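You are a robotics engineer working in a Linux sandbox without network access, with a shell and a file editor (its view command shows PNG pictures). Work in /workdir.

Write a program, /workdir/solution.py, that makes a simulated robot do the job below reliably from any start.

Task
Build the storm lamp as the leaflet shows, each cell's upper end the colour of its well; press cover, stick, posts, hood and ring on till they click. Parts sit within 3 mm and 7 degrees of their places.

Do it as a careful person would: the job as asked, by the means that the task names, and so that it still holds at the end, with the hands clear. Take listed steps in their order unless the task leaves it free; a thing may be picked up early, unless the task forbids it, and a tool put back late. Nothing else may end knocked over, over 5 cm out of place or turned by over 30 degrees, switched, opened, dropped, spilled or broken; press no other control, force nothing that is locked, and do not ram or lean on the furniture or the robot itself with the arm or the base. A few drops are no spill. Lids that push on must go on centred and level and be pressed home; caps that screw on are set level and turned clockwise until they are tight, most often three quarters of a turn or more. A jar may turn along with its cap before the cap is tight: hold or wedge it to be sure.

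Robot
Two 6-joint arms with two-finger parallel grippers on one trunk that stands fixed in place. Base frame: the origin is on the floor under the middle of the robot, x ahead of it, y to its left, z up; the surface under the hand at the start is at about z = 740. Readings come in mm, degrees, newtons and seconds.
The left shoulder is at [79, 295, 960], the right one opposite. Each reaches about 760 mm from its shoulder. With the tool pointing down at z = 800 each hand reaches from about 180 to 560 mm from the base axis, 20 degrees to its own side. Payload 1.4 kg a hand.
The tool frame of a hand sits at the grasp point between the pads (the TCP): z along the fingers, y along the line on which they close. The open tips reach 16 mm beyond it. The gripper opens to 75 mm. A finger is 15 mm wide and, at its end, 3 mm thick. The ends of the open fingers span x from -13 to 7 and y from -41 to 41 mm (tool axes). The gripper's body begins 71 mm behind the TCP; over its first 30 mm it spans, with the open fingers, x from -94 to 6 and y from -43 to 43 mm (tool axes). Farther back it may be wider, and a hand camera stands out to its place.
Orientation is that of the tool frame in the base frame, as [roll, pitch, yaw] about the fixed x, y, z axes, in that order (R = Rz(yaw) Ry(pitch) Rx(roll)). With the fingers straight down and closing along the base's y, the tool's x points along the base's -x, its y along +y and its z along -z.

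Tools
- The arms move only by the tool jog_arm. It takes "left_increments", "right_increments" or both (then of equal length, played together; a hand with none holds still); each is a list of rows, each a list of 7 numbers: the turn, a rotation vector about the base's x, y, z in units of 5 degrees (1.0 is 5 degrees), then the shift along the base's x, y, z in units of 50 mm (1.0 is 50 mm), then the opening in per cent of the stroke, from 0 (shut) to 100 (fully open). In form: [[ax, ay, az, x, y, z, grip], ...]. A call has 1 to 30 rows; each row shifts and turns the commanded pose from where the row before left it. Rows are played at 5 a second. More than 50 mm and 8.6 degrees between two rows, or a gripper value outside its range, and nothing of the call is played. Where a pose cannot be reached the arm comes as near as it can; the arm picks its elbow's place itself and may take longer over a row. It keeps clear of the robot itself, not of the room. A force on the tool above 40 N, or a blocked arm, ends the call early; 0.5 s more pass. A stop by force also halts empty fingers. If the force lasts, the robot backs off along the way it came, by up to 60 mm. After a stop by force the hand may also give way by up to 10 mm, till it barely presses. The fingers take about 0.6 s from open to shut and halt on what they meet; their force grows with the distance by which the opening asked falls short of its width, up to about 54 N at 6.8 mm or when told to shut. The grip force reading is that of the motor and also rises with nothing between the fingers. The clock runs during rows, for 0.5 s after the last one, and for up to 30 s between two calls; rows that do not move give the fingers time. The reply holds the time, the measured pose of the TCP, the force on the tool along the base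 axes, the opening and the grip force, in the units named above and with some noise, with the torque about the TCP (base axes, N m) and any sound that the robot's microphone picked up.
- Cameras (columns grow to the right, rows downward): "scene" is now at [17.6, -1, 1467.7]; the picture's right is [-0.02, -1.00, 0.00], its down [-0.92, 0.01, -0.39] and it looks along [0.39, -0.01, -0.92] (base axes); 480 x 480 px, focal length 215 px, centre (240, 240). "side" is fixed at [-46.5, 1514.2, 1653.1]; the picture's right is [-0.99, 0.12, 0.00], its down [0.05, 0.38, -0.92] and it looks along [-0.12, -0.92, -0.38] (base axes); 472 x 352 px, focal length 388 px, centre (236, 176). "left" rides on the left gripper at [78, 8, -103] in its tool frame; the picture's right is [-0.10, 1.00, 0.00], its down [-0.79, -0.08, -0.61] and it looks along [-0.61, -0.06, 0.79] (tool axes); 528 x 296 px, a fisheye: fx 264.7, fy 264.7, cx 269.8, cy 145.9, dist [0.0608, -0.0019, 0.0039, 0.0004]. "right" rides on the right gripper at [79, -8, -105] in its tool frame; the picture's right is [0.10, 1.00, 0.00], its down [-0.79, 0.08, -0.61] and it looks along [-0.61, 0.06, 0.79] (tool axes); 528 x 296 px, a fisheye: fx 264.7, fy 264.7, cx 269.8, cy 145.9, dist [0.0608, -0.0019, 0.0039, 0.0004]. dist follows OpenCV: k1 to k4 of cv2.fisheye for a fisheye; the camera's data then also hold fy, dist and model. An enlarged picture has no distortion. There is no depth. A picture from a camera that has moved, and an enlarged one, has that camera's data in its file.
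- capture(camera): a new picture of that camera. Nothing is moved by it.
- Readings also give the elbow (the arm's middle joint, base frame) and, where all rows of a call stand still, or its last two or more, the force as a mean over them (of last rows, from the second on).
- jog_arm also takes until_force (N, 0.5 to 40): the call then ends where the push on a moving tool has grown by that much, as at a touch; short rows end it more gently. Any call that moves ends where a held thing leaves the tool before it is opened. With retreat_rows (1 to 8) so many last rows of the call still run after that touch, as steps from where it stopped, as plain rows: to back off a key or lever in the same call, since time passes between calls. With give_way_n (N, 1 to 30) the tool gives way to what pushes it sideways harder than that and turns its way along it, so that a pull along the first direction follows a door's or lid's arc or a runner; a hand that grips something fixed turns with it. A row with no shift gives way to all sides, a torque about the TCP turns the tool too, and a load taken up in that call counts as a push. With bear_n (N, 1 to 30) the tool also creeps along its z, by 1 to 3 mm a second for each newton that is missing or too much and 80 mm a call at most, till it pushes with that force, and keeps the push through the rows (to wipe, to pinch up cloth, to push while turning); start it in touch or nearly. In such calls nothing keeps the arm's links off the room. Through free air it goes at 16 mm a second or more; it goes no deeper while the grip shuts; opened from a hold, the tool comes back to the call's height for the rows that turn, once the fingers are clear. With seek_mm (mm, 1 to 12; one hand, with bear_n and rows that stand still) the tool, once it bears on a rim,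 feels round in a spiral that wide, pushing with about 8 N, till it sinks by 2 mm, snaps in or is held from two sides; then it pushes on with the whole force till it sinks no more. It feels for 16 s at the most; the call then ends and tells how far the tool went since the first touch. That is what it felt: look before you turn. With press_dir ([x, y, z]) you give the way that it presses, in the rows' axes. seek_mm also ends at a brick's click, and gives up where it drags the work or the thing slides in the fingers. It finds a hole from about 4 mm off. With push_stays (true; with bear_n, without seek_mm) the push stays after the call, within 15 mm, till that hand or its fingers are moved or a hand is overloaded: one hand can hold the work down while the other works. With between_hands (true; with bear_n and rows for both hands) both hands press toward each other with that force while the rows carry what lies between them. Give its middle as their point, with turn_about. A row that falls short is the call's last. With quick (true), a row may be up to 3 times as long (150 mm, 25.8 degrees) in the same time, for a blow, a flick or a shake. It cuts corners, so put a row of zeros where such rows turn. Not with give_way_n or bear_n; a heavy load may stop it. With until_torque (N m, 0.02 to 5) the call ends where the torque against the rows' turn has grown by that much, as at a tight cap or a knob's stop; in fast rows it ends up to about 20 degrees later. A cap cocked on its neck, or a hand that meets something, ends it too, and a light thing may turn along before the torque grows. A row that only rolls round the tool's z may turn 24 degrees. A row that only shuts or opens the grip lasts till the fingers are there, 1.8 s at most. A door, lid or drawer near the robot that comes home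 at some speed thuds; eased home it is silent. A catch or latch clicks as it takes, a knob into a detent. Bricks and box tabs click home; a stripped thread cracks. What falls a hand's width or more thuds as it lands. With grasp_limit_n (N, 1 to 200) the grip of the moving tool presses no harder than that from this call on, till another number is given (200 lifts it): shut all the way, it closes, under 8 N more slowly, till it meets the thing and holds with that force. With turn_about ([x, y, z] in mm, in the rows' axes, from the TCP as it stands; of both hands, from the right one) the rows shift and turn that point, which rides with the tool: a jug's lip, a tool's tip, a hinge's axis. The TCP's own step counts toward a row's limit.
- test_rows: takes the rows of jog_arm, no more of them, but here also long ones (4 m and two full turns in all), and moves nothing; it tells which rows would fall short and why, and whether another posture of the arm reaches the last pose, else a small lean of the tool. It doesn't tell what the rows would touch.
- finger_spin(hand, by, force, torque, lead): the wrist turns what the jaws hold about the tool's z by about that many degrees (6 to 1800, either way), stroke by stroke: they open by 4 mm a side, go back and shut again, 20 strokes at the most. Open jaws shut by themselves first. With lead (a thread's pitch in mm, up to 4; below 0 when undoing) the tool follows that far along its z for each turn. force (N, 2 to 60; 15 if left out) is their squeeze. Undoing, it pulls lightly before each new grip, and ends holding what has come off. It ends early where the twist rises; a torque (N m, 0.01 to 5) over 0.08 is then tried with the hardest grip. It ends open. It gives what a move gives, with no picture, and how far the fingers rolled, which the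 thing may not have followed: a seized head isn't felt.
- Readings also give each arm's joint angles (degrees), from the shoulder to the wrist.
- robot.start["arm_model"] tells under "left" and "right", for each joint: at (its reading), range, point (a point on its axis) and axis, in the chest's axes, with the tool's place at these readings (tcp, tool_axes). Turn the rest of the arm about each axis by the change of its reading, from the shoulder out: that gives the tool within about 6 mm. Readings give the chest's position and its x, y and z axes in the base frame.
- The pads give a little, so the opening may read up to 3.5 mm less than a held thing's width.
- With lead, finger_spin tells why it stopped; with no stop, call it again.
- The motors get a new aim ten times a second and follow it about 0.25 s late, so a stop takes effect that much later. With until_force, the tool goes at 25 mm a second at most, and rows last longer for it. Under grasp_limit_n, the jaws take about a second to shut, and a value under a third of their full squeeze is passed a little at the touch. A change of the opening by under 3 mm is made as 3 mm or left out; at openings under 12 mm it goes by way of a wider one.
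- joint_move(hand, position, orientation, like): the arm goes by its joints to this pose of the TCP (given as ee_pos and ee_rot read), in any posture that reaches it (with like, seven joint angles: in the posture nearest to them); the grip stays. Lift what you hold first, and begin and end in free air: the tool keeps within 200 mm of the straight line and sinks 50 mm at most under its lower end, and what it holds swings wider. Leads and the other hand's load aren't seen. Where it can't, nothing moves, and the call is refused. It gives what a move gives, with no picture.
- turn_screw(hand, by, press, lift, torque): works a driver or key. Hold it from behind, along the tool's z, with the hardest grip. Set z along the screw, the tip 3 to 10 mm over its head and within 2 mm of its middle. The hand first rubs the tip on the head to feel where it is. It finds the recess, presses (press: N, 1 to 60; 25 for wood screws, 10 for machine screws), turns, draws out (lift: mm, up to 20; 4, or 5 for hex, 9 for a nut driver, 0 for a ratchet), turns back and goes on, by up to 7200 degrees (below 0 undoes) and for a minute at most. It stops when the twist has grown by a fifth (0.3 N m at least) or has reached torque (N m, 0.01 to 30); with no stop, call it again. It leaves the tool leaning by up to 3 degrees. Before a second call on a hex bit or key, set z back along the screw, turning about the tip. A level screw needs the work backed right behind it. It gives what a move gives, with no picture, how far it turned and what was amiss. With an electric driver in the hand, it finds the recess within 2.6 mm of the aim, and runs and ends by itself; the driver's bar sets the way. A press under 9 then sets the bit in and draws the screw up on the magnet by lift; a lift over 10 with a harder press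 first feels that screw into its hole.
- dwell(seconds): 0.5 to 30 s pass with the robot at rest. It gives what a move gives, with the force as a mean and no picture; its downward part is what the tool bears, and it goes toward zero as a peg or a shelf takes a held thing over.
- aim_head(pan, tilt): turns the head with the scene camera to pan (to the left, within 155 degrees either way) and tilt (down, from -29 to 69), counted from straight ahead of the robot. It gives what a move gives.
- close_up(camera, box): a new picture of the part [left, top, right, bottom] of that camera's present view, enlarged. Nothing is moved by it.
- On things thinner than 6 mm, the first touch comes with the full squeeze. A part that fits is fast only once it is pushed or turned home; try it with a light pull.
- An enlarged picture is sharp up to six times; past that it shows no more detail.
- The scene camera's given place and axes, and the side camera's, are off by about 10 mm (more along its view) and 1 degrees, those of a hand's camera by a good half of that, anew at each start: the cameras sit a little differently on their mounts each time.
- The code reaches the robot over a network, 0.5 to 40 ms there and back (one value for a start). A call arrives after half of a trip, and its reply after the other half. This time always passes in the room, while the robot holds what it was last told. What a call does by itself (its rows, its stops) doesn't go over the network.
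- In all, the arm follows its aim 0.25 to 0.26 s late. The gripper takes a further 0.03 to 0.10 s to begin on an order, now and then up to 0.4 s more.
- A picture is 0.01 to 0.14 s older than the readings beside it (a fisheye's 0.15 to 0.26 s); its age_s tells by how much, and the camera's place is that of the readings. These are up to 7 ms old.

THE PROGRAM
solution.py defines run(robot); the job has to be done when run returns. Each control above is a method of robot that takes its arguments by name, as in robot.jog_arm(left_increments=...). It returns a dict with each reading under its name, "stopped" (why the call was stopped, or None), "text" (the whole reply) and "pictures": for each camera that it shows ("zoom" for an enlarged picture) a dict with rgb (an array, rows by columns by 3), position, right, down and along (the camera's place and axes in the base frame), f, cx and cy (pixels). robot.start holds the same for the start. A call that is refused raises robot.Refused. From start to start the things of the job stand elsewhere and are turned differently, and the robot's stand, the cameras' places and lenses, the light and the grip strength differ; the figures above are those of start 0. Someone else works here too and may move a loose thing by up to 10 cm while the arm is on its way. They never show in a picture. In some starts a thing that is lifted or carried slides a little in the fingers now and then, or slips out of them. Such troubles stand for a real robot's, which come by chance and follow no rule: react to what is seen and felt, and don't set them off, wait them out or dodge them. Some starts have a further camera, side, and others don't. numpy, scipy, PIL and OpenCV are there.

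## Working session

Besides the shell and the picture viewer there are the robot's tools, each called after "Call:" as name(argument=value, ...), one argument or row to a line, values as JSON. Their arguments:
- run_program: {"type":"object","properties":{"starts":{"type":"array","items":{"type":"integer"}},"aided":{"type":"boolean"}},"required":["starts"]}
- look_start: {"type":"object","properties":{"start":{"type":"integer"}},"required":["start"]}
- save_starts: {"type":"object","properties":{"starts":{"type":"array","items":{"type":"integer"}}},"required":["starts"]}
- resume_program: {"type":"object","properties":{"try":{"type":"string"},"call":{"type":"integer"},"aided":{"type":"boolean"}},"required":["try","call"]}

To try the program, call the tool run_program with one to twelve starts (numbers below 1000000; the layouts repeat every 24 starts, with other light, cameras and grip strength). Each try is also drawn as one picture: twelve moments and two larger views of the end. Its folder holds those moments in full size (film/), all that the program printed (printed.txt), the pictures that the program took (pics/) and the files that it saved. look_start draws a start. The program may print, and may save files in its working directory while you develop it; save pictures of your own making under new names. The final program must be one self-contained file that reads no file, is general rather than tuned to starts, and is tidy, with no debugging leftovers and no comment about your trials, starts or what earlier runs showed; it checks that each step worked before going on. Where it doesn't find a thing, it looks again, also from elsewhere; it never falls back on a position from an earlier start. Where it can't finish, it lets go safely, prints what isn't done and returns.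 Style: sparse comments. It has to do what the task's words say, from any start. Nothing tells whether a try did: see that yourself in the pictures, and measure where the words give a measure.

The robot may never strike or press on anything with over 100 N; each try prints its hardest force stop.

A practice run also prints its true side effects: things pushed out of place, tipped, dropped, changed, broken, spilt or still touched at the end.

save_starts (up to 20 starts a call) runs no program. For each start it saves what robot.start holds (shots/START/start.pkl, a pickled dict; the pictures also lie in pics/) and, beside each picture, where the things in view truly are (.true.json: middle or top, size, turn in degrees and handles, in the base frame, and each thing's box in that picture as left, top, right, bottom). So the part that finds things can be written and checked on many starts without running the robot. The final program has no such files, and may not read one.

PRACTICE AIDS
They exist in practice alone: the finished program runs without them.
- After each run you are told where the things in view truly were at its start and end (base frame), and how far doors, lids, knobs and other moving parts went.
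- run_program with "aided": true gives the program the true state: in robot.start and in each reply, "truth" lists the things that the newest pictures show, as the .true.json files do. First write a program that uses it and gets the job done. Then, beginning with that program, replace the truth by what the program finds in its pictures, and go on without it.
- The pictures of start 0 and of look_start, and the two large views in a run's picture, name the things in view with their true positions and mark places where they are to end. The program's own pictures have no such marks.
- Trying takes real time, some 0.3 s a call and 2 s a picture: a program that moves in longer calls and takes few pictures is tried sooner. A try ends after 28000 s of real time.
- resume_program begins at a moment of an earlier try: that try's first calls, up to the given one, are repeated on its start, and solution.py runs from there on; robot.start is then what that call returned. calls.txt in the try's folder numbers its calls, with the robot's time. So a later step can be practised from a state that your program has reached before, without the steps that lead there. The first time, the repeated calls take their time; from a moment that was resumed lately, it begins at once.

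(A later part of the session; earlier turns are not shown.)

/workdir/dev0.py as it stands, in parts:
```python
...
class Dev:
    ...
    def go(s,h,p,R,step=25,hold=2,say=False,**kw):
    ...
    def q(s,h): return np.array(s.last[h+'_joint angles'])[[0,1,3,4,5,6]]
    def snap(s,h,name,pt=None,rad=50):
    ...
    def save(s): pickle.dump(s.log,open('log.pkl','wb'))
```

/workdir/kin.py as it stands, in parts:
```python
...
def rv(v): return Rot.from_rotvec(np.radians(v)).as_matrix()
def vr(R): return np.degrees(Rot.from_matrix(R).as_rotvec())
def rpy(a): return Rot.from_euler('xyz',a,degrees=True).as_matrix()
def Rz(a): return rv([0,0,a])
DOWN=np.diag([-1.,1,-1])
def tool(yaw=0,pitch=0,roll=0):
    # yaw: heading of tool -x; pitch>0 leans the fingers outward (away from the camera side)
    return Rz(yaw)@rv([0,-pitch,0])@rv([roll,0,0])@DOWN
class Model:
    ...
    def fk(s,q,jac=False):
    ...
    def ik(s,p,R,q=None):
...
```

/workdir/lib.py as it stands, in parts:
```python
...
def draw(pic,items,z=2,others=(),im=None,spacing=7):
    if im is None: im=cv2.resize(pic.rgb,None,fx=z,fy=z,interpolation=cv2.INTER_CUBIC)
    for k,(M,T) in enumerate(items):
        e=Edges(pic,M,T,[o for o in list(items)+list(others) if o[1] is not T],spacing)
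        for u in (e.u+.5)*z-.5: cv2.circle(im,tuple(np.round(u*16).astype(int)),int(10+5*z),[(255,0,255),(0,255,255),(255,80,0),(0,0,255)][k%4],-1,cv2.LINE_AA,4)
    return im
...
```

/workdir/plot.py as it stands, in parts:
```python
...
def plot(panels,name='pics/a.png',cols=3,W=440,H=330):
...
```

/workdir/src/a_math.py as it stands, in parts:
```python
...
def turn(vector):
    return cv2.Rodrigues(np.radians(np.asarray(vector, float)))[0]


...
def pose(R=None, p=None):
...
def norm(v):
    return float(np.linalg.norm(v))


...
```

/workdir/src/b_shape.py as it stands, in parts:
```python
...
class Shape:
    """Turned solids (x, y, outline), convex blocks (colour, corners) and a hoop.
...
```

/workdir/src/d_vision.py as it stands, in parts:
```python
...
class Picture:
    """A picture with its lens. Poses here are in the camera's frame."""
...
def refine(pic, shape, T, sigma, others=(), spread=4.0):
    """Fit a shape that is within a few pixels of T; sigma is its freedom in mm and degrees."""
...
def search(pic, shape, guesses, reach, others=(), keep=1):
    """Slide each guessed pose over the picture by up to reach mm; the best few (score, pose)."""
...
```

View /workdir/pics/a.png

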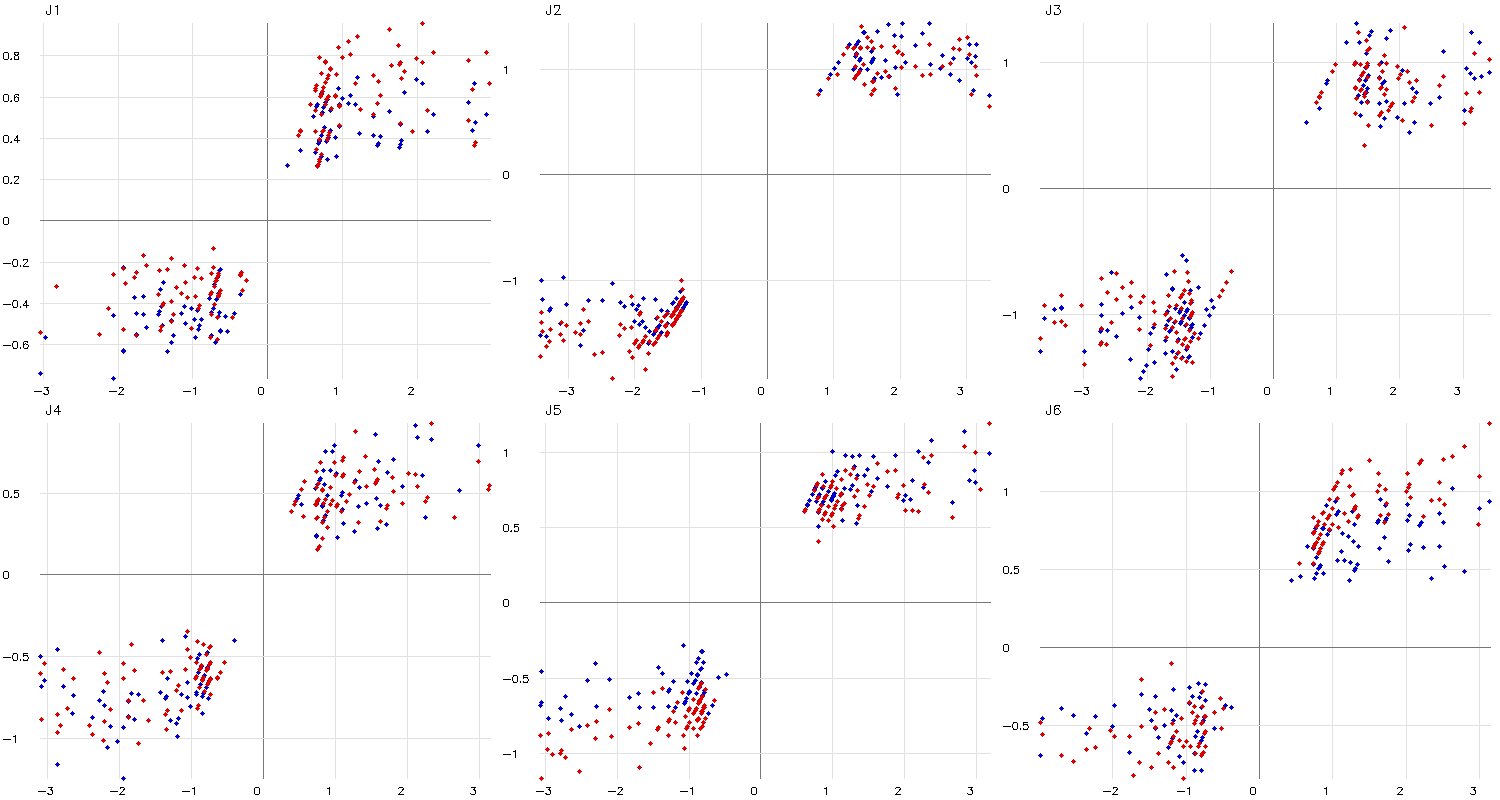

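```bash
cd /workdir; cat > id2.py <<'E'
from kin import *; from plot import plot; import pickle
np.set_printoptions(precision=2,suppress=True,linewidth=160)
P=[]
for s in (0,3):
    L=pickle.load(open(f'runs/011_start{s}/log.pkl','rb')); m=Model(pickle.load(open(f'shots/{s}/start.pkl','rb')),'right')
    C=np.array([l[0][-1] for l in L]); Q=np.array([np.array(l[2]['right_joint angles'])[[0,1,3,4,5,6]] for l in L]); hold=np.array([l[1] for l in L]); n=np.array([len(l[0]) for l in L])
    E=C-Q; k=np.flatnonzero(hold!=10)[1:]
    for j in range(6):
        sg=np.sign(E[k,j]); dc=(C[k,j]-C[k-1,j]); dq=Q[k,j]-Q[k-1,j]; rev=sg!=np.sign(E[k-1,j])
        ok=np.abs(dq)>.15
        X=np.c_[np.ones(len(k)),sg,sg*(hold[k]>0),sg*rev,dc/n[k],dq,k/100,np.sign(E[k]) [:,[i for i in range(6) if i!=j]]]
        b=np.linalg.lstsq(X[ok],E[k,j][ok],rcond=None)[0]; res=E[k,j]-X@b
        print(s,j,b,'res',res[ok].std().round(2),'ac',np.corrcoef((res*sg)[1:],(res*sg)[:-1])[0,1].round(2),np.corrcoef((res)[1:],(res)[:-1])[0,1].round(2))
        if s==0: P.append(('J%d'%(j+1),[(Q[k,j][ok&(sg==g)],res[ok&(sg==g)]) for g in(1,-1)]))
    F=np.array([l[2].get('right_mean force',l[2]['right_contact_force']) for l in L]); T=np.array([l[2]['right_torque'] for l in L])
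    X=np.c_[E,np.ones(len(E))]; Y=np.c_[F,T*10]; b=np.linalg.lstsq(X,Y,rcond=None)[0]; print(b.T,(Y-X@b).std(0))
plot(P,W=500,H=400)
E
python3 id2.py
```

```text
0 0 [ 0.02  0.47 -0.01 -0.06  0.01  0.03 -0.    0.02 -0.    0.    0.   -0.  ] res 0.1 ac 0.03 0.08
0 1 [-0.05  1.27 -0.02  0.02 -0.02 -0.05 -0.06  0.    0.02  0.02 -0.01  0.  ] res 0.15 ac 0.14 0.03
0 2 [-0.24  1.01 -0.04 -0.08  0.13 -0.09  0.14 -0.01 -0.05 -0.03  0.02  0.  ] res 0.17 ac -0.11 0.1
0 3 [ 0.04  0.63 -0.08 -0.04  0.13  0.01 -0.19  0.03  0.03  0.    0.01 -0.01] res 0.14 ac -0.07 0.0
0 4 [ 0.03  0.61 -0.04 -0.02  0.16  0.01  0.11 -0.02  0.01  0.01  0.    0.02] res 0.1 ac 0.04 -0.05
0 5 [ 0.08  0.63 -0.1  -0.05  0.14 -0.03  0.02 -0.   -0.    0.01  0.    0.01] res 0.13 ac -0.13 0.1
[[ 0.95 -1.95  2.87  0.17 -0.21  0.15  0.27]
 [-1.53 -1.02  1.43  0.11 -0.09 -0.04  0.2 ]
 [ 0.08  0.64  1.89 -0.25 -0.1   0.05 -0.14]
 [-0.1  -0.01  0.04  0.35  0.73 -0.01 -0.01]
 [-0.08  0.04  0.02 -0.64  0.35  0.08 -0.1 ]
 [-0.04  0.01  0.03 -0.07 -0.01  0.78 -0.13]] [0.86 0.56 0.53 0.23 0.24 0.23]
3 0 [-0.    0.5  -0.04 -0.08 -0.05  0.06  0.18  0.   -0.01 -0.    0.01  0.  ] res 0.12 ac 0.3 0.11
3 1 [-0.25  1.34 -0.04  0.02 -0.03 -0.04  0.05  0.01  0.    0.05 -0.02  0.01] res 0.16 ac -0.11 -0.12
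3 2 [-0.02  1.02 -0.02 -0.04  0.05 -0.1  -0.11 -0.01 -0.03 -0.04  0.01 -0.03] res 0.16 ac -0.05 -0.02
3 3 [-0.1   0.6  -0.1  -0.06  0.18 -0.    0.03  0.    0.01  0.02 -0.02  0.02] res 0.13 ac -0.04 0.02
3 4 [-0.05  0.72 -0.08 -0.05  0.1   0.08  0.02  0.   -0.    0.    0.    0.02] res 0.11 ac 0.04 0.14
3 5 [ 0.1   0.7  -0.1   0.03  0.08  0.06  0.14 -0.01 -0.    0.    0.01  0.01] res 0.13 ac 0.04 0.1
[[ 0.9  -2.    2.85  0.26 -0.09  0.15 -0.2 ]
 [-1.41 -1.06  1.51  0.02 -0.05 -0.06  0.23]
 [ 0.06  0.61  1.93 -0.16 -0.07 -0.01 -0.07]
 [-0.07 -0.01  0.02  0.4   0.71  0.02  0.07]
 [ 0.05  0.03 -0.   -0.73  0.36 -0.   -0.07]
 [ 0.02  0.03  0.02  0.01 -0.05  0.81 -0.17]] [0.84 0.59 0.43 0.23 0.24 0.24]
```

View /workdir/pics/a.png

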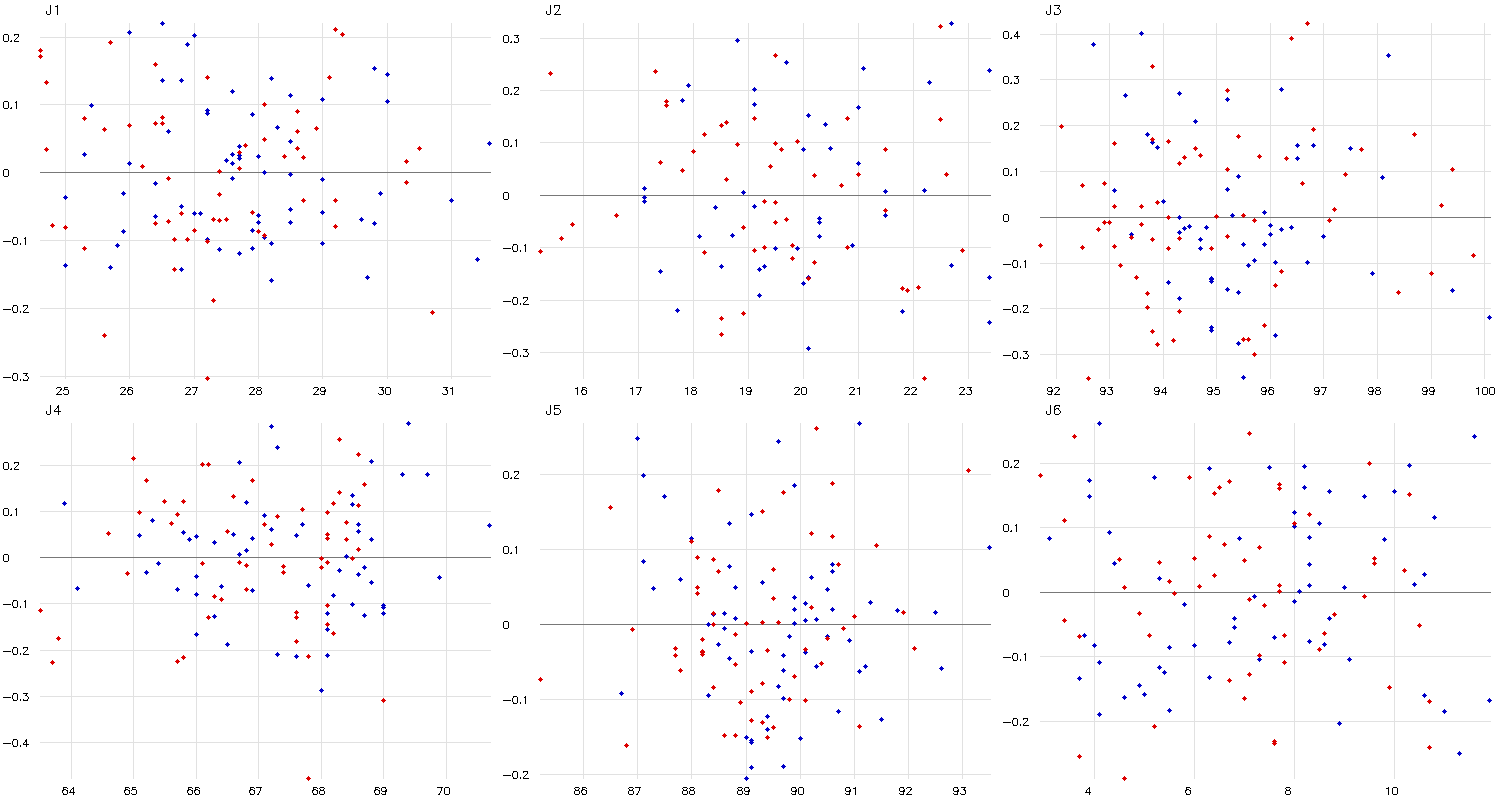

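```bash
cd /workdir; cat >> id2.py <<'E'
P=[]
for s in (0,3):
    L=pickle.load(open(f'runs/011_start{s}/log.pkl','rb'))
    C=np.array([l[0][-1] for l in L]); Q=np.array([np.array(l[2]['right_joint angles'])[[0,1,3,4,5,6]] for l in L]); hold=np.array([l[1] for l in L]); n=np.array([len(l[0]) for l in L])
    E=C-Q; k=np.flatnonzero(hold!=10)[1:]
    for j in range(6):
        sg=np.sign(E[k,j]); dc=(C[k,j]-C[k-1,j]); dq=Q[k,j]-Q[k-1,j]; rev=sg!=np.sign(E[k-1,j]); ok=np.abs(dq)>.15
        out=[]
        for per in np.geomspace(.4,10,300):
            a=Q[k,j]*2*np.pi/per
            X=np.c_[np.ones(len(k)),sg,sg*(hold[k]>0),sg*rev,dc/n[k],dq,np.sin(a),np.cos(a),sg*np.sin(a),sg*np.cos(a)]
            b=np.linalg.lstsq(X[ok],E[k,j][ok],rcond=None)[0]; out.append(((E[k,j]-X@b)[ok].std(),per,b[-4:]))
        o=min(out,key=lambda o:o[0]); print('PER',s,j,round(o[0],3),round(o[1],2),o[2],np.median([o[0] for o in out]).round(3))
E
python3 id2.py | grep PER
cat > solution.py <<'E'
import sys; sys.path.insert(0,'/workdir')
from dev0 import *
def run(robot):
    D=Dev(robot); h='right'; m=D.m[h]; D.grip[h]=0
    def show(tag):
        r=D.last; qc,_=m.ik(*D.cmd[h],D.q(h))
        print(tag,'cmd z %.0f'%D.cmd[h][0][2],r[h+'_ee_pos'],'lag',qc-D.q(h),r.get(h+'_mean force',r[h+'_contact_force']),r[h+'_torque'],r['stopped'])
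    D.go(h,[300,-400,900],tool(0)); show('a')
    D.go(h,[300,-410,780],tool(0)); show('a')
    for z in (765,755,750,745,740,735,730,720,710,700,720,740,760,780):
        D.go(h,[300,-410,z],tool(0),step=3,hold=3); show('p')
        if D.last['stopped']: print(D.last['text']); break
        if z in(755,710): D.snap(h,'p')
    def raw(tag,rows,**kw):
        r=robot.jog_arm(right_increments=rows,**kw); D.last=r; show(tag); print('   t',r['time'],r[h+'_ee_rot'],[l for l in r['text'].split('\n') if not l.startswith(('left','right_','chest','head','time','right joints'))])
    raw('until',[[0,0,0,0,0,-.1,0]]*14,until_force=8)
    raw('still',[[0]*7]*3)
    raw('up20',[[0,0,0,0,0,.1,0]]*4+[[0]*7]*3)
    raw('bear10',[[0]*7]*20,bear_n=10)
    raw('still',[[0]*7]*3)
    raw('bear25',[[0]*7]*20,bear_n=25,press_dir=[0,0,-1])
    raw('still',[[0]*7]*3)
    raw('up20',[[0,0,0,0,0,.1,0]]*4+[[0]*7]*3)
    raw('seek',[[0]*7]*5,bear_n=15,seek_mm=3)
    raw('still',[[0]*7]*3)
    raw('up40',[[0,0,0,0,0,.2,0]]*4+[[0]*7]*3)
    D.save()
E
```

```text
PER 0 0 0.099 0.58 [-0.03  0.03  0.04  0.02] 0.106
PER 0 1 0.147 0.41 [-0.06  0.    0.02 -0.03] 0.153
PER 0 2 0.173 4.86 [0.02 0.09 0.07 0.05] 0.185
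PER 0 3 0.151 1.75 [ 0.07 -0.01 -0.04 -0.04] 0.16
PER 0 4 0.109 0.42 [-0.01  0.    0.02 -0.05] 0.112
PER 0 5 0.126 0.6 [-0.02 -0.01 -0.03 -0.06] 0.13
PER 3 0 0.135 9.79 [-0.02 -0.04 -0.04  0.  ] 0.139
PER 3 1 0.157 0.48 [ 0.03 -0.03  0.06  0.04] 0.164
PER 3 2 0.161 0.65 [-0.02 -0.01  0.08  0.01] 0.169
PER 3 3 0.13 0.61 [ 0.05 -0.03 -0.01 -0.03] 0.134
PER 3 4 0.111 1.5 [-0.01  0.04 -0.02  0.  ] 0.114
PER 3 5 0.139 0.63 [ 0.04  0.04  0.05 -0.  ] 0.145
```

Call:
run_program(
  starts=[0],
)

```text
start 0: the program ran to its end; ended at 60 s after 25 calls; force stops 1, the hardest at 41 N; side effects: none; picture: runs/012_start0/film.png
truly, at the start (base frame, mm): lamp base middle [274.0, 5.0, 757.0], turned 101.0 degrees; lamp cell middle [433.0, -7.0, 765.0], turned -90.0 degrees; lamp cell middle [361.0, 38.0, 765.0], turned 112.0 degrees; lamp cell middle [215.0, 120.0, 770.0], turned 90.0 degrees; lamp cell middle [280.0, 120.0, 770.0], turned 90.0 degrees; reflector middle [318.0, -307.0, 753.0], turned 77.0 degrees; clear globe middle [406.0, -291.0, 784.0], turned -83.0 degrees; cell cover middle [221.0, -185.0, 770.0], turned -137.0 degrees; light stick middle [415.0, 200.0, 781.0], turned -90.0 degrees; guard post middle [350.0, 200.0, 798.0], turned -90.0 degrees; guard post middle [350.0, 120.0, 798.0], turned -90.0 degrees; lamp hood middle [391.0, -139.0, 756.0], turned -43.0 degrees; carrying ring middle [230.0, 290.0, 748.0], turned 51.0 degrees; lamp parts board middle [315.0, 160.0, 749.0], turned -90.0 degrees; cross divider middle [314.0, 485.0, 782.0], turned -90.0 degrees; cross divider middle [262.0, 485.0, 782.0], turned -90.0 degrees
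truly, at the end (base frame, mm): lamp base middle [274.0, 5.0, 757.0], turned 101.0 degrees; lamp cell middle [433.0, -7.0, 765.0], turned -90.0 degrees; lamp cell middle [361.0, 38.0, 765.0], turned 112.0 degrees; lamp cell middle [215.0, 120.0, 770.0], turned 90.0 degrees; lamp cell middle [280.0, 120.0, 770.0], turned 90.0 degrees; reflector middle [318.0, -307.0, 753.0], turned 77.0 degrees; clear globe middle [406.0, -291.0, 784.0], turned -83.0 degrees; cell cover middle [221.0, -185.0, 770.0], turned -137.0 degrees; light stick middle [415.0, 200.0, 781.0], turned -90.0 degrees; guard post middle [350.0, 200.0, 798.0], turned -90.0 degrees; guard post middle [350.0, 120.0, 798.0], turned -90.0 degrees; lamp hood middle [391.0, -139.0, 756.0], turned -43.0 degrees; carrying ring middle [230.0, 290.0, 748.0], turned 51.0 degrees; lamp parts board middle [315.0, 160.0, 749.0], turned -90.0 degrees; skimming bowl leaflet middle [576.0, -435.0, 873.0], turned 90.0 degrees; cross divider middle [314.0, 485.0, 782.0], turned -90.0 degrees
4 (right hand): the force on the tool changed by as much as was asked; the commanded pose now lies on the row's line, as far along as the tool got
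   t 23.9 [-179.7, -0.7, 179.8] ['stops so far: 1, the hardest at 41 N', "stopped in row 4 (right hand): the force on the tool changed by as much as was asked; the commanded pose now lies on the row's line, as far along as the tool got"]
still cmd z 700 [306.6, -411.3, 755.9] lag [ -0.47   9.66   2.75 -12.92  -0.6   -0.67] [1.39, 0.43, 2.22] [-0.03, -0.03, 0.01] None
   t 25.1 [-179.6, -0.6, 179.8] ['stops so far: 1, the hardest at 41 N']
up20 cmd z 700 [299.3, -408.6, 767.5] lag [ -0.47  11.56   2.83 -16.5   -0.6   -0.67] [0.93, 0.14, -3.3] [0.01, -0.04, -0.02] None
   t 27.0 [179.8, -2.1, 179.8] ['stops so far: 1, the hardest at 41 N']
bear10 cmd z 700 [307.3, -412.2, 754.8] lag [ -0.37   9.46   2.75 -12.52  -0.6   -0.67] [-0.78, 1.22, 8.32] [-0.01, -0.13, 0.03] None
   t 31.5 [-179.6, -0.5, 179.7] ['stops so far: 1, the hardest at 41 N']
still cmd z 700 [307.3, -412.2, 754.8] lag [ -0.37   9.46   2.75 -12.52  -0.6   -0.67] [-1.4, 1.73, 13.18] [-0.03, -0.12, 0.0] None
   t 32.7 [-179.6, -0.5, 179.7] ['stops so far: 1, the hardest at 41 N']
bear25 cmd z 700 [307.2, -412.4, 753.7] lag [ -0.37   8.86   3.24 -12.92  -0.6   -0.67] [-2.61, 2.52, 24.6] [0.03, -0.19, 0.01] None
   t 37.2 [-179.7, -0.9, 179.7] ['stops so far: 1, the hardest at 41 N']
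still cmd z 700 [307.2, -412.4, 753.7] lag [ -0.37   8.86   3.24 -12.92  -0.6   -0.67] [-2.41, 2.52, 26.04] [0.04, -0.18, 0.03] None
   t 38.3 [-179.7, -0.9, 179.7] ['stops so far: 1, the hardest at 41 N']
up20 cmd z 700 [307.4, -412.2, 755.2] lag [ -0.37   9.16   3.35 -13.22  -0.6   -0.67] [1.8, 0.76, 11.89] [-0.03, -0.11, 0.04] None
   t 40.3 [-179.7, -0.9, 179.7] ['stops so far: 1, the hardest at 41 N']
seek cmd z 700 [307.3, -412.1, 755.1] lag [ -0.27   9.26   3.15 -13.02  -0.5   -0.97] [1.16, 0.88, 10.98] [-0.03, -0.13, 0.09] None
   t 57.0 [-179.8, -0.7, 179.3] ['the right tool went since the first touch: [-0.1, 0.0, 0.0]', 'stops so far: 1, the hardest at 41 N']
still cmd z 700 [307.3, -412.1, 755.1] lag [ -0.27   9.26   3.15 -13.02  -0.5   -0.97] [-3.89, 2.33, 10.31] [0.03, -0.08, 0.07] None
   t 58.1 [-179.8, -0.7, 179.3] ['stops so far: 1, the hardest at 41 N']
up40 cmd z 700 [300.0, -409.2, 774.7] lag [ -0.37  12.76   3.33 -18.1   -0.4   -0.97] [-0.15, 0.6, -3.05] [-0.03, -0.05, -0.03] None
   t 60.1 [179.7, -2.0, 179.4] ['stops so far: 1, the hardest at 41 N']
```

```bash
cd /workdir; head -24 runs/012_start0/printed.txt | cut -c1-260
```

```text
a cmd z 900 [291.7, -397.1, 899.4] lag [-0.3   0.93 -1.39 -0.46 -0.69 -0.7 ] [-3.85, 2.06, -0.5] [0.0, 0.07, -0.07] None
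a cmd z 780 [302.6, -410.0, 784.7] lag [-0.47  0.81  0.34 -0.56 -0.6  -0.67] [1.41, 0.83, 1.87] [-0.02, 0.08, -0.06] None
p cmd z 765 [304.9, -411.4, 770.3] lag [-0.37  0.81  0.56 -0.38 -0.6  -0.57] [1.05, 1.36, 2.53] [-0.06, 0.07, -0.06] None
p cmd z 755 [305.5, -411.7, 761.3] lag [-0.37  1.01  0.63 -0.65 -0.6  -0.57] [1.21, 1.14, 2.91] [-0.01, 0.06, -0.04] None
p cmd z 750 [306.3, -412.0, 755.8] lag [-0.37  0.83  0.79 -0.53 -0.6  -0.57] [1.03, 1.06, 2.58] [-0.04, 0.08, -0.06] None
p cmd z 745 [306.3, -412.2, 755.3] lag [-0.27  1.67  0.82 -1.49 -0.6  -0.57] [0.36, 1.93, 8.12] [-0.02, 0.02, -0.03] None
p cmd z 740 [306.1, -412.2, 755.1] lag [-0.27  2.62  0.92 -2.45 -0.6  -0.57] [-0.02, 1.73, 11.76] [-0.01, 0.01, -0.02] None
p cmd z 735 [306.0, -412.4, 754.6] lag [-0.27  3.48  1.01 -3.4  -0.6  -0.47] [-1.54, 2.93, 16.81] [-0.05, -0.08, 0.02] None
p cmd z 730 [306.1, -412.3, 753.9] lag [-0.27  4.36  1.17 -4.54 -0.6  -0.47] [-2.61, 2.93, 22.31] [-0.01, -0.12, 0.02] None
p cmd z 720 [306.0, -412.5, 753.1] lag [-0.27  5.55  2.12 -7.48 -0.6  -0.47] [-2.31, 3.49, 30.26] [0.05, -0.25, 0.02] None
p cmd z 710 [304.5, -411.9, 750.0] lag [-0.27  6.79  2.17 -9.47 -0.6  -0.47] [-2.91, 3.32, 36.73] [0.05, -0.3, 0.01] None
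right [ 300. -410.  700.] err [ 6.9 -1.5 55.5] [-0.4  0.6 -0.2] [-0.1, 1.7, 4.5] stopped in row 4 (right hand): the force on the tool passed its limit at 41 N (the readings are from after the stop); the commanded pose is now the measured one []
p cmd z 700 [306.9, -411.5, 755.5] lag [ -0.47   9.66   2.65 -12.72  -0.5   -0.67] [-0.1, 1.7, 4.5] [0.04, 0.01, -0.01] stopped in row 4 (right hand): the force on the tool passed its limit at 41 N (the readings are from after the stop); the commanded pose is 
time: 22.6
left_ee_pos: [322.0, 230.2, 992.4]
left_ee_rot: [179.8, 0.1, 179.7]
left_contact_force: [0.2, 0.5, -0.8]
left_torque: [-0.01, 0.0, 0.0]
left_width: 74.9
left_grasp_force: 0.1
left_joint angles: [13.0, 9.1, 0.0, 91.9, 78.9, 90.2, 12.7]
left_elbow: [120.0, 286.1, 1221.0]
right_ee_pos: [306.9, -411.5, 755.5]
right_ee_rot: [-179.6, -0.6, 179.8]
```

```bash
cd /workdir
cat > src/c_parts.py <<'E'


# ---------------------------------------------------------------- the parts (mm, z from the foot)

POST_X, WELL_XY = 39.5, 18.5
WELLS = [(WELL_XY, WELL_XY), (-WELL_XY, WELL_XY), (-WELL_XY, -WELL_XY), (WELL_XY, -WELL_XY)]


def box(xs, ys, zs):
    return list(itertools.product(xs, ys, zs))


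def base_shape(colours):
    body = (0, 0, "Y", 46, 0, "Y", 46, 25.3, "Y", 42.7, 25.3, "Y", 42.7, 31.7, "Y", 41.3, 33.4, "Y", 0, 33.4)
    rims = [(x, y, (16, 33.45, colour, 14.2, 33.45, "-", 0, 33.45)) for (x, y), colour in zip(WELLS, colours)]
    key = box((-7.5, 7.5), (-43, -47.5), (12, 30)) + box((-4, 4), (-43, -47.5), (34,))
    return Shape([(0, 0, body)] + rims, [("K", key)])


def cell_shape(top):
    foot, low, high, dot = ("K", 9, 39, 3.6) if top == "R" else ("R", 11, 41, 6.1)
    return Shape([(0, 0, (0, 0, foot, 12, 0, foot, 13, 1, foot, 13, low, "B", 13, high, top,
                          13, 49, top, 12, 50, top, dot, 50, "W", 0, 50))])


def cover_shape():
    body = (0, 0, "Y", 46, 0, "Y", 46, 39, "Y", 45, 40, "Y", 32.6, 40, "Y", 32.6, 47, "Y", 30.8, 47, "Y", 29.6, 46,
            "Y", 29.6, 40, "Y", 12, 40, "K", 12, 60, "K", 6.7, 60, "K", 5.1, 58.5, "K.", 5.1, 45)
    socket = (6.5, 40, "K", 6.5, 50, "K", 4.6, 50, "K", 3.4, 48.8, "K.", 3.4, 40)
    arrow = [(x, y, z) for x, y in ((0, -44), (6, -34), (-6, -34)) for z in (39, 40.1)]
    return Shape([(0, 0, body), (POST_X, 0, socket), (-POST_X, 0, socket)], [("K", arrow)])


def stick_shape():
    bands = [v for i in range(4) for v in ("-", 8, 30 + 9 * i, "Y", 8, 34.2 + 9 * i)]
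    return Shape([(0, 0, (0, 0, "-", 5, 0, "-", 5, 12, "-", 8, 12, *bands, "-", 8, 68, "W", 6, 70, "W", 0, 70))])


def hood_shape():
    body = (0, 0, "Y", 48, 0, "Y", 48, 5, "Y", 47, 6, "Y", 31, 6, "Y", 19, 16.2, "Y", 19, 32, "Y",
            6.6, 32, "Y", 5.1, 30.5, "-.", 5.1, 20)
    eye = (7.45, 6.05, "K", 3.4, 6.05, "-", 0, 6.05)
    return Shape([(0, 0, body), (POST_X, 0, eye), (-POST_X, 0, eye)])


SHAPES = {
    "base": base_shape("KRKR"),
    "cover": cover_shape(),
    "hood": hood_shape(),
    "stick": stick_shape(),
    "red cell": cell_shape("R"),
    "black cell": cell_shape("K"),
    "reflector": Shape([(0, 0, (0, 0, "-", 24.5, 0, "-", 24.5, 2.5, "-", 15.3, 14.6, "-", 15.3, 26, "W",
                                11.8, 26, "-.", 11.8, 0))]),
    "globe": Shape([(0, 0, (26, 0, "-", 28.5, 0, "-", 28.5, 89, "W", 26, 89, "-.", 26, 0))], clear=True),
    "post": Shape([(0, 0, (0, 0, "-", 3.3, 0, "-", 3.3, 9, "-", 5, 9, "-", 5, 90, "-", 3.3, 90, "-",
                           3.3, 97, "-", 2.3, 98, "W", 0, 98))]),
    "ring": Shape([(0, 0, (0, 0, "K", 4, 0, "K", 5, 1, "K", 5, 12, "K", 10, 12, "K", 10, 24, "K", 0, 24))],
                  hoop=(42, 20, 3)),
}
E
cat >> lib.py <<'E'
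NAMES={'lamp base':'base','cell cover':'cover','lamp hood':'hood','light stick':'stick','reflector':'reflector','clear globe':'globe','guard post':'post','carrying ring':'ring','lamp parts board':'board'}
def true_poses(truth):
    out=[]
    for t in (truth['things'] if isinstance(truth,dict) else truth):
        n=NAMES.get(t['name'])
        if t['name']=='lamp cell': n='red cell' if t['tilt']<90 else 'black cell'
        if not n: continue
        T=at(*t['centre'],t['yaw'])
        if n=='ring': T=T@pose(turn([t['tilt'],0,0]))
        T=T@at(y=1 if n=='base' else 0,z=-t['size'][2]/2)
        out.append((n,T,t))
    return out
E
cat > solution.py <<'E'
import sys; sys.path.insert(0,'/workdir')
from dev0 import *
import lib
def run(robot):
    D=Dev(robot); rng=np.random.default_rng(2)
    W={n:T for n,T,_ in lib.true_poses(robot.start['truth'])}
    for h,o,sg in (('right','left',1),('left','right',-1)):
        D.go(o,[200,sg*430,1000],tool(sg*30)); m=D.m[h]; done=0
        while done<34:
            n=rng.choice(['base','hood','cover'],p=[.4,.3,.3]); P=W[n][:3,3]+[0,0,25]
            az=np.degrees(np.arctan2(P[1]+sg*300,P[0]-60))
            R=Rz(az)@rv([0,-rng.uniform(-10,45),0])@rv([rng.uniform(-20,20),0,0])@Rz(rng.uniform(-100,100))@DOWN
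            v=np.array([rng.uniform(-.5,.1),rng.uniform(-.3,.3),1]); p=P-R@(np.array([78,0,-103])+v/np.linalg.norm(v)*rng.uniform(190,280))
            q,e=m.ik(p,R,D.q(h))
            if e>.2 or p[2]<875 or p[0]<210 or p[0]>440 or abs(q[3])>85 or abs(q[5])>112 or np.hypot(p[0]-60,p[1]+sg*300)<170: continue
            q0,_=m.ik(*D.cmd[h],D.q(h)); N=int(np.abs(q-q0).max()/4.5)+2
            if N>27: continue
            path=[m.fk(q0+(q-q0)*k/N) for k in range(N+1)]
            if min(a[0][2] for a in path)<870: continue
            rows=[list(vr(b[1]@a[1].T)/5)+list((b[0]-a[0])/50)+[[100,70,40][done%3]] for a,b in zip(path,path[1:])]
            try:
                if 'every' not in robot.test_rows(**{h+'_increments':rows})['text']: continue
                D.last=robot.jog_arm(**{h+'_increments':rows+[[0]*6+[rows[0][6]]]*3})
            except robot.Refused as e: continue
            if D.last['stopped']: print(D.last['stopped']); D.cmd[h]=[np.array(D.last[h+'_ee_pos']),rpy(D.last[h+'_ee_rot'])]; continue
            D.cmd[h]=[p,R]; D.last['qc']=q
            r=robot.capture(camera=h); W.update({n:T for n,T,_ in lib.true_poses(r['truth'])})
            D.snap(h,n,W[n][:3,3]+[0,0,25],75); done+=1
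        D.go(h,D.cmd[h][0]*[1,1,0]+[0,0,950],D.cmd[h][1])
        q0,_=m.ik(*D.cmd[h],D.q(h)); D.last=robot.joint_move(hand=h,position=[250,-sg*330,980],orientation=[180,0,180]); D.cmd[h]=[np.array([250,-sg*330,980.]),tool(0)]
        print(D.last[h+'_ee_pos'],D.last[h+'_ee_rot'])
    D.save()
E
```

```text
(no output)
```

Call:
run_program(
  starts=[0,3,7],
  aided=true,
)

```text
start 0: the program ran to its end; ended at 298 s after 346 calls; force stops 0; side effects: none; picture: runs/013_start0/film.png
truly, at the start (base frame, mm): lamp base middle [274.0, 5.0, 757.0], turned 101.0 degrees; lamp cell middle [433.0, -7.0, 765.0], turned -90.0 degrees; lamp cell middle [361.0, 38.0, 765.0], turned 112.0 degrees; lamp cell middle [215.0, 120.0, 770.0], turned 90.0 degrees; lamp cell middle [280.0, 120.0, 770.0], turned 90.0 degrees; reflector middle [318.0, -307.0, 753.0], turned 77.0 degrees; clear globe middle [406.0, -291.0, 784.0], turned -83.0 degrees; cell cover middle [221.0, -185.0, 770.0], turned -137.0 degrees; light stick middle [415.0, 200.0, 781.0], turned -90.0 degrees; guard post middle [350.0, 200.0, 798.0], turned -90.0 degrees; guard post middle [350.0, 120.0, 798.0], turned -90.0 degrees; lamp hood middle [391.0, -139.0, 756.0], turned -43.0 degrees; carrying ring middle [230.0, 290.0, 748.0], turned 51.0 degrees; lamp parts board middle [315.0, 160.0, 749.0], turned -90.0 degrees; cross divider middle [314.0, 485.0, 782.0], turned -90.0 degrees; cross divider middle [262.0, 485.0, 782.0], turned -90.0 degrees
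truly, at the end (base frame, mm): lamp base middle [274.0, 5.0, 757.0], turned 101.0 degrees; lamp cell middle [433.0, -7.0, 765.0], turned -90.0 degrees; lamp cell middle [361.0, 38.0, 765.0], turned 112.0 degrees; lamp cell middle [215.0, 120.0, 770.0], turned 90.0 degrees; lamp cell middle [280.0, 120.0, 770.0], turned 90.0 degrees; reflector middle [318.0, -307.0, 753.0], turned 77.0 degrees; clear globe middle [406.0, -291.0, 784.0], turned -83.0 degrees; cell cover middle [221.0, -185.0, 770.0], turned -137.0 degrees; light stick middle [415.0, 200.0, 781.0], turned -90.0 degrees; guard post middle [350.0, 200.0, 798.0], turned -90.0 degrees; guard post middle [350.0, 120.0, 798.0], turned -90.0 degrees; lamp hood middle [391.0, -139.0, 756.0], turned -43.0 degrees; carrying ring middle [230.0, 290.0, 748.0], turned 51.0 degrees; cross divider middle [262.0, 485.0, 782.0], turned -90.0 degrees; cross divider middle [210.0, 485.0, 782.0], turned -90.0 degrees; cross divider middle [314.0, 485.0, 782.0], turned -90.0 degrees
[257.3, -329.5, 981.1] [179.9, 0.9, -179.0]
[255.3, 327.7, 981.2] [-179.2, 0.6, 178.8]

start 3: the program ran to its end; ended at 280 s after 348 calls; force stops 0; side effects: none; picture: runs/013_start3/film.png
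truly, at the start (base frame, mm): lamp base middle [276.0, -161.0, 757.0], turned -75.0 degrees; lamp cell middle [331.0, 100.0, 770.0], turned -12.0 degrees; lamp cell middle [398.0, 214.0, 765.0], turned -144.0 degrees; lamp cell middle [265.0, 20.0, 770.0], turned 90.0 degrees; lamp cell middle [330.0, 20.0, 770.0], turned 90.0 degrees; reflector middle [441.0, -73.0, 753.0], turned 115.0 degrees; clear globe middle [430.0, -352.0, 784.0], turned -114.0 degrees; cell cover middle [292.0, -368.0, 770.0], turned -61.0 degrees; light stick middle [465.0, 100.0, 781.0], turned -90.0 degrees; guard post middle [400.0, 100.0, 798.0], turned -90.0 degrees; guard post middle [400.0, 20.0, 798.0], turned -90.0 degrees; lamp hood middle [423.0, -205.0, 756.0], turned -110.0 degrees; carrying ring middle [246.0, 188.0, 748.0], turned -36.0 degrees; lamp parts board middle [365.0, 60.0, 749.0], turned -90.0 degrees; cross divider middle [312.0, 385.0, 782.0], turned -90.0 degrees; cross divider middle [364.0, 385.0, 782.0], turned -90.0 degrees
truly, at the end (base frame, mm): lamp base middle [276.0, -161.0, 757.0], turned -75.0 degrees; lamp cell middle [331.0, 100.0, 770.0], turned -12.0 degrees; lamp cell middle [398.0, 214.0, 765.0], turned -144.0 degrees; lamp cell middle [265.0, 20.0, 770.0], turned 90.0 degrees; lamp cell middle [330.0, 20.0, 770.0], turned 90.0 degrees; reflector middle [441.0, -73.0, 753.0], turned 115.0 degrees; clear globe middle [430.0, -352.0, 784.0], turned -114.0 degrees; cell cover middle [292.0, -368.0, 770.0], turned -61.0 degrees; light stick middle [465.0, 100.0, 781.0], turned -90.0 degrees; guard post middle [400.0, 100.0, 798.0], turned -90.0 degrees; guard post middle [400.0, 20.0, 798.0], turned -90.0 degrees; lamp hood middle [423.0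, -205.0, 756.0], turned -110.0 degrees; carrying ring middle [246.0, 188.0, 748.0], turned -36.0 degrees; cross divider middle [260.0, 385.0, 782.0], turned -90.0 degrees; cross divider middle [312.0, 385.0, 782.0], turned -90.0 degrees; cross divider middle [364.0, 385.0, 782.0], turned -90.0 degrees
[262.0, -335.2, 975.1] [-177.8, 3.7, 178.7]
[254.1, 335.7, 980.8] [178.5, 0.0, 177.8]

start 7: the program ran to its end; ended at 290 s after 347 calls; force stops 0; side effects: none; picture: runs/013_start7/film.png
truly, at the start (base frame, mm): lamp base middle [427.0, -65.0, 757.0], turned -92.0 degrees; lamp cell middle [469.0, 272.0, 765.0], turned -24.0 degrees; lamp cell middle [342.0, -102.0, 765.0], turned 79.0 degrees; lamp cell middle [236.0, 51.0, 770.0], turned 91.0 degrees; lamp cell middle [301.0, 52.0, 770.0], turned 91.0 degrees; reflector middle [298.0, -356.0, 753.0], turned -171.0 degrees; clear globe middle [408.0, -347.0, 784.0], turned 159.0 degrees; cell cover middle [293.0, -203.0, 770.0], turned -134.0 degrees; light stick middle [435.0, 133.0, 781.0], turned -89.0 degrees; guard post middle [370.0, 132.0, 798.0], turned -89.0 degrees; guard post middle [371.0, 52.0, 798.0], turned -89.0 degrees; lamp hood middle [440.0, -195.0, 756.0], turned -40.0 degrees; carrying ring middle [360.0, 246.0, 748.0], turned 167.0 degrees; lamp parts board middle [335.0, 92.0, 749.0], turned -89.0 degrees; storm lamp leaflet middle [624.0, -48.0, 873.0], turned -90.0 degrees; cross divider middle [260.0, 435.0, 782.0], turned -90.0 degrees
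truly, at the end (base frame, mm): lamp base middle [427.0, -65.0, 757.0], turned -92.0 degrees; lamp cell middle [469.0, 272.0, 765.0], turned -24.0 degrees; lamp cell middle [342.0, -102.0, 765.0], turned 79.0 degrees; lamp cell middle [236.0, 51.0, 770.0], turned 91.0 degrees; lamp cell middle [301.0, 52.0, 770.0], turned 91.0 degrees; reflector middle [298.0, -356.0, 753.0], turned -171.0 degrees; clear globe middle [408.0, -347.0, 784.0], turned 159.0 degrees; cell cover middle [293.0, -203.0, 770.0], turned -134.0 degrees; light stick middle [435.0, 133.0, 781.0], turned -89.0 degrees; guard post middle [370.0, 132.0, 798.0], turned -89.0 degrees; guard post middle [371.0, 52.0, 798.0], turned -89.0 degrees; lamp hood middle [440.0, -195.0, 756.0], turned -40.0 degrees; carrying ring middle [360.0, 246.0, 748.0], turned 167.0 degrees; cross divider middle [260.0, 435.0, 782.0], turned -90.0 degrees; cross divider middle [312.0, 435.0, 782.0], turned -90.0 degrees; cross divider middle [364.0, 435.0, 782.0], turned -90.0 degrees
[254.5, -334.8, 975.4] [-177.6, 1.8, 179.1]
[254.0, 332.2, 980.8] [178.9, 0.0, -179.0]
```

```bash
cd /workdir; cat > cal1.py <<'E'
from lib import *
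def scaled(T,s): return pose(T[:3,:3],T[:3,3]*s)
out=[]; ims=[]
for s in (0,3,7):
    log=pickle.load(open(f'runs/013_start{s}/log.pkl','rb'))
    for name,h,kind,pd,r,truth in log:
        if kind!='zoom': continue
        W={n:T for n,T,_ in true_poses(truth)}
        if name not in W: continue
        W=W[name]; pic=Picture(pd); M=SHAPES[name]
        c=search(pic,M,[scaled(inv(pic.read)@W@at(yaw=y),k) for y in (0,-3,3) for k in (.94,.97,1,1.03,1.06)],35)
        f=refine(pic,M,c[0][1],(10,10,10,3,3,3)); f=refine(pic,M,f.T,(10,10,10,3,3,3),spread=2)
        out.append(dict(s=s,h=h,name=name,W=W,T=f.T,info=f.info,score=f.score,read=pic.read,r={k:v for k,v in r.items() if k not in('truth','pictures','text')}))
        if len(out)%17==0: ims.append(draw(pic,[(M,f.T)],.75))
pickle.dump(out,open('cal.pkl','wb')); save(ims,cols=4)
print(np.array([o['score'] for o in out]))
E
time python3 cal1.py
```

```text
[0.43 0.5  0.41 0.49 0.49 0.51 0.42 0.41 0.43 0.4  0.49 0.47 0.35 0.43 0.38 0.43 0.38 0.49 0.35 0.4  0.43 0.35 0.41 0.41 0.47 0.28 0.49 0.38 0.44 0.37 0.49
 0.44 0.48 0.46 0.5  0.   0.5  0.52 0.5  0.49 0.49 0.43 0.52 0.48 0.5  0.52 0.4  0.57 0.53 0.55 0.42 0.5  0.42 0.58 0.45 0.55 0.39 0.52 0.53 0.66 0.46 0.5
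 0.51 0.49 0.56 0.51 0.48 0.47 0.5  0.53 0.51 0.55 0.55 0.56 0.55 0.2  0.47 0.55 0.47 0.57 0.58 0.58 0.49 0.51 0.46 0.52 0.54 0.48 0.56 0.45 0.48 0.45 0.44
 0.45 0.48 0.5  0.46 0.55 0.51 0.46 0.5  0.55 0.52 0.53 0.52 0.48 0.5  0.55 0.49 0.52 0.52 0.55 0.51 0.   0.47 0.56 0.54 0.5  0.5  0.52 0.53 0.52 0.53 0.53
 0.46 0.52 0.5  0.57 0.5  0.54 0.5  0.55 0.53 0.55 0.49 0.54 0.47 0.   0.59 0.54 0.51 0.62 0.   0.41 0.6  0.41 0.41 0.45 0.55 0.41 0.39 0.46 0.5  0.59 0.52
 0.45 0.4  0.56 0.61 0.5  0.5  0.5  0.43 0.41 0.44 0.35 0.52 0.49 0.4  0.39 0.35 0.   0.47 0.47 0.43 0.35 0.46 0.33 0.49 0.38 0.   0.38 0.47 0.33 0.35 0.52
 0.29 0.41 0.51 0.36 0.41 0.41 0.46 0.43 0.43 0.36 0.51 0.33 0.36 0.38 0.34 0.48 0.43 0.34]
real	0m56.039s
user	0m57.836s
sys	0m0.310s
```

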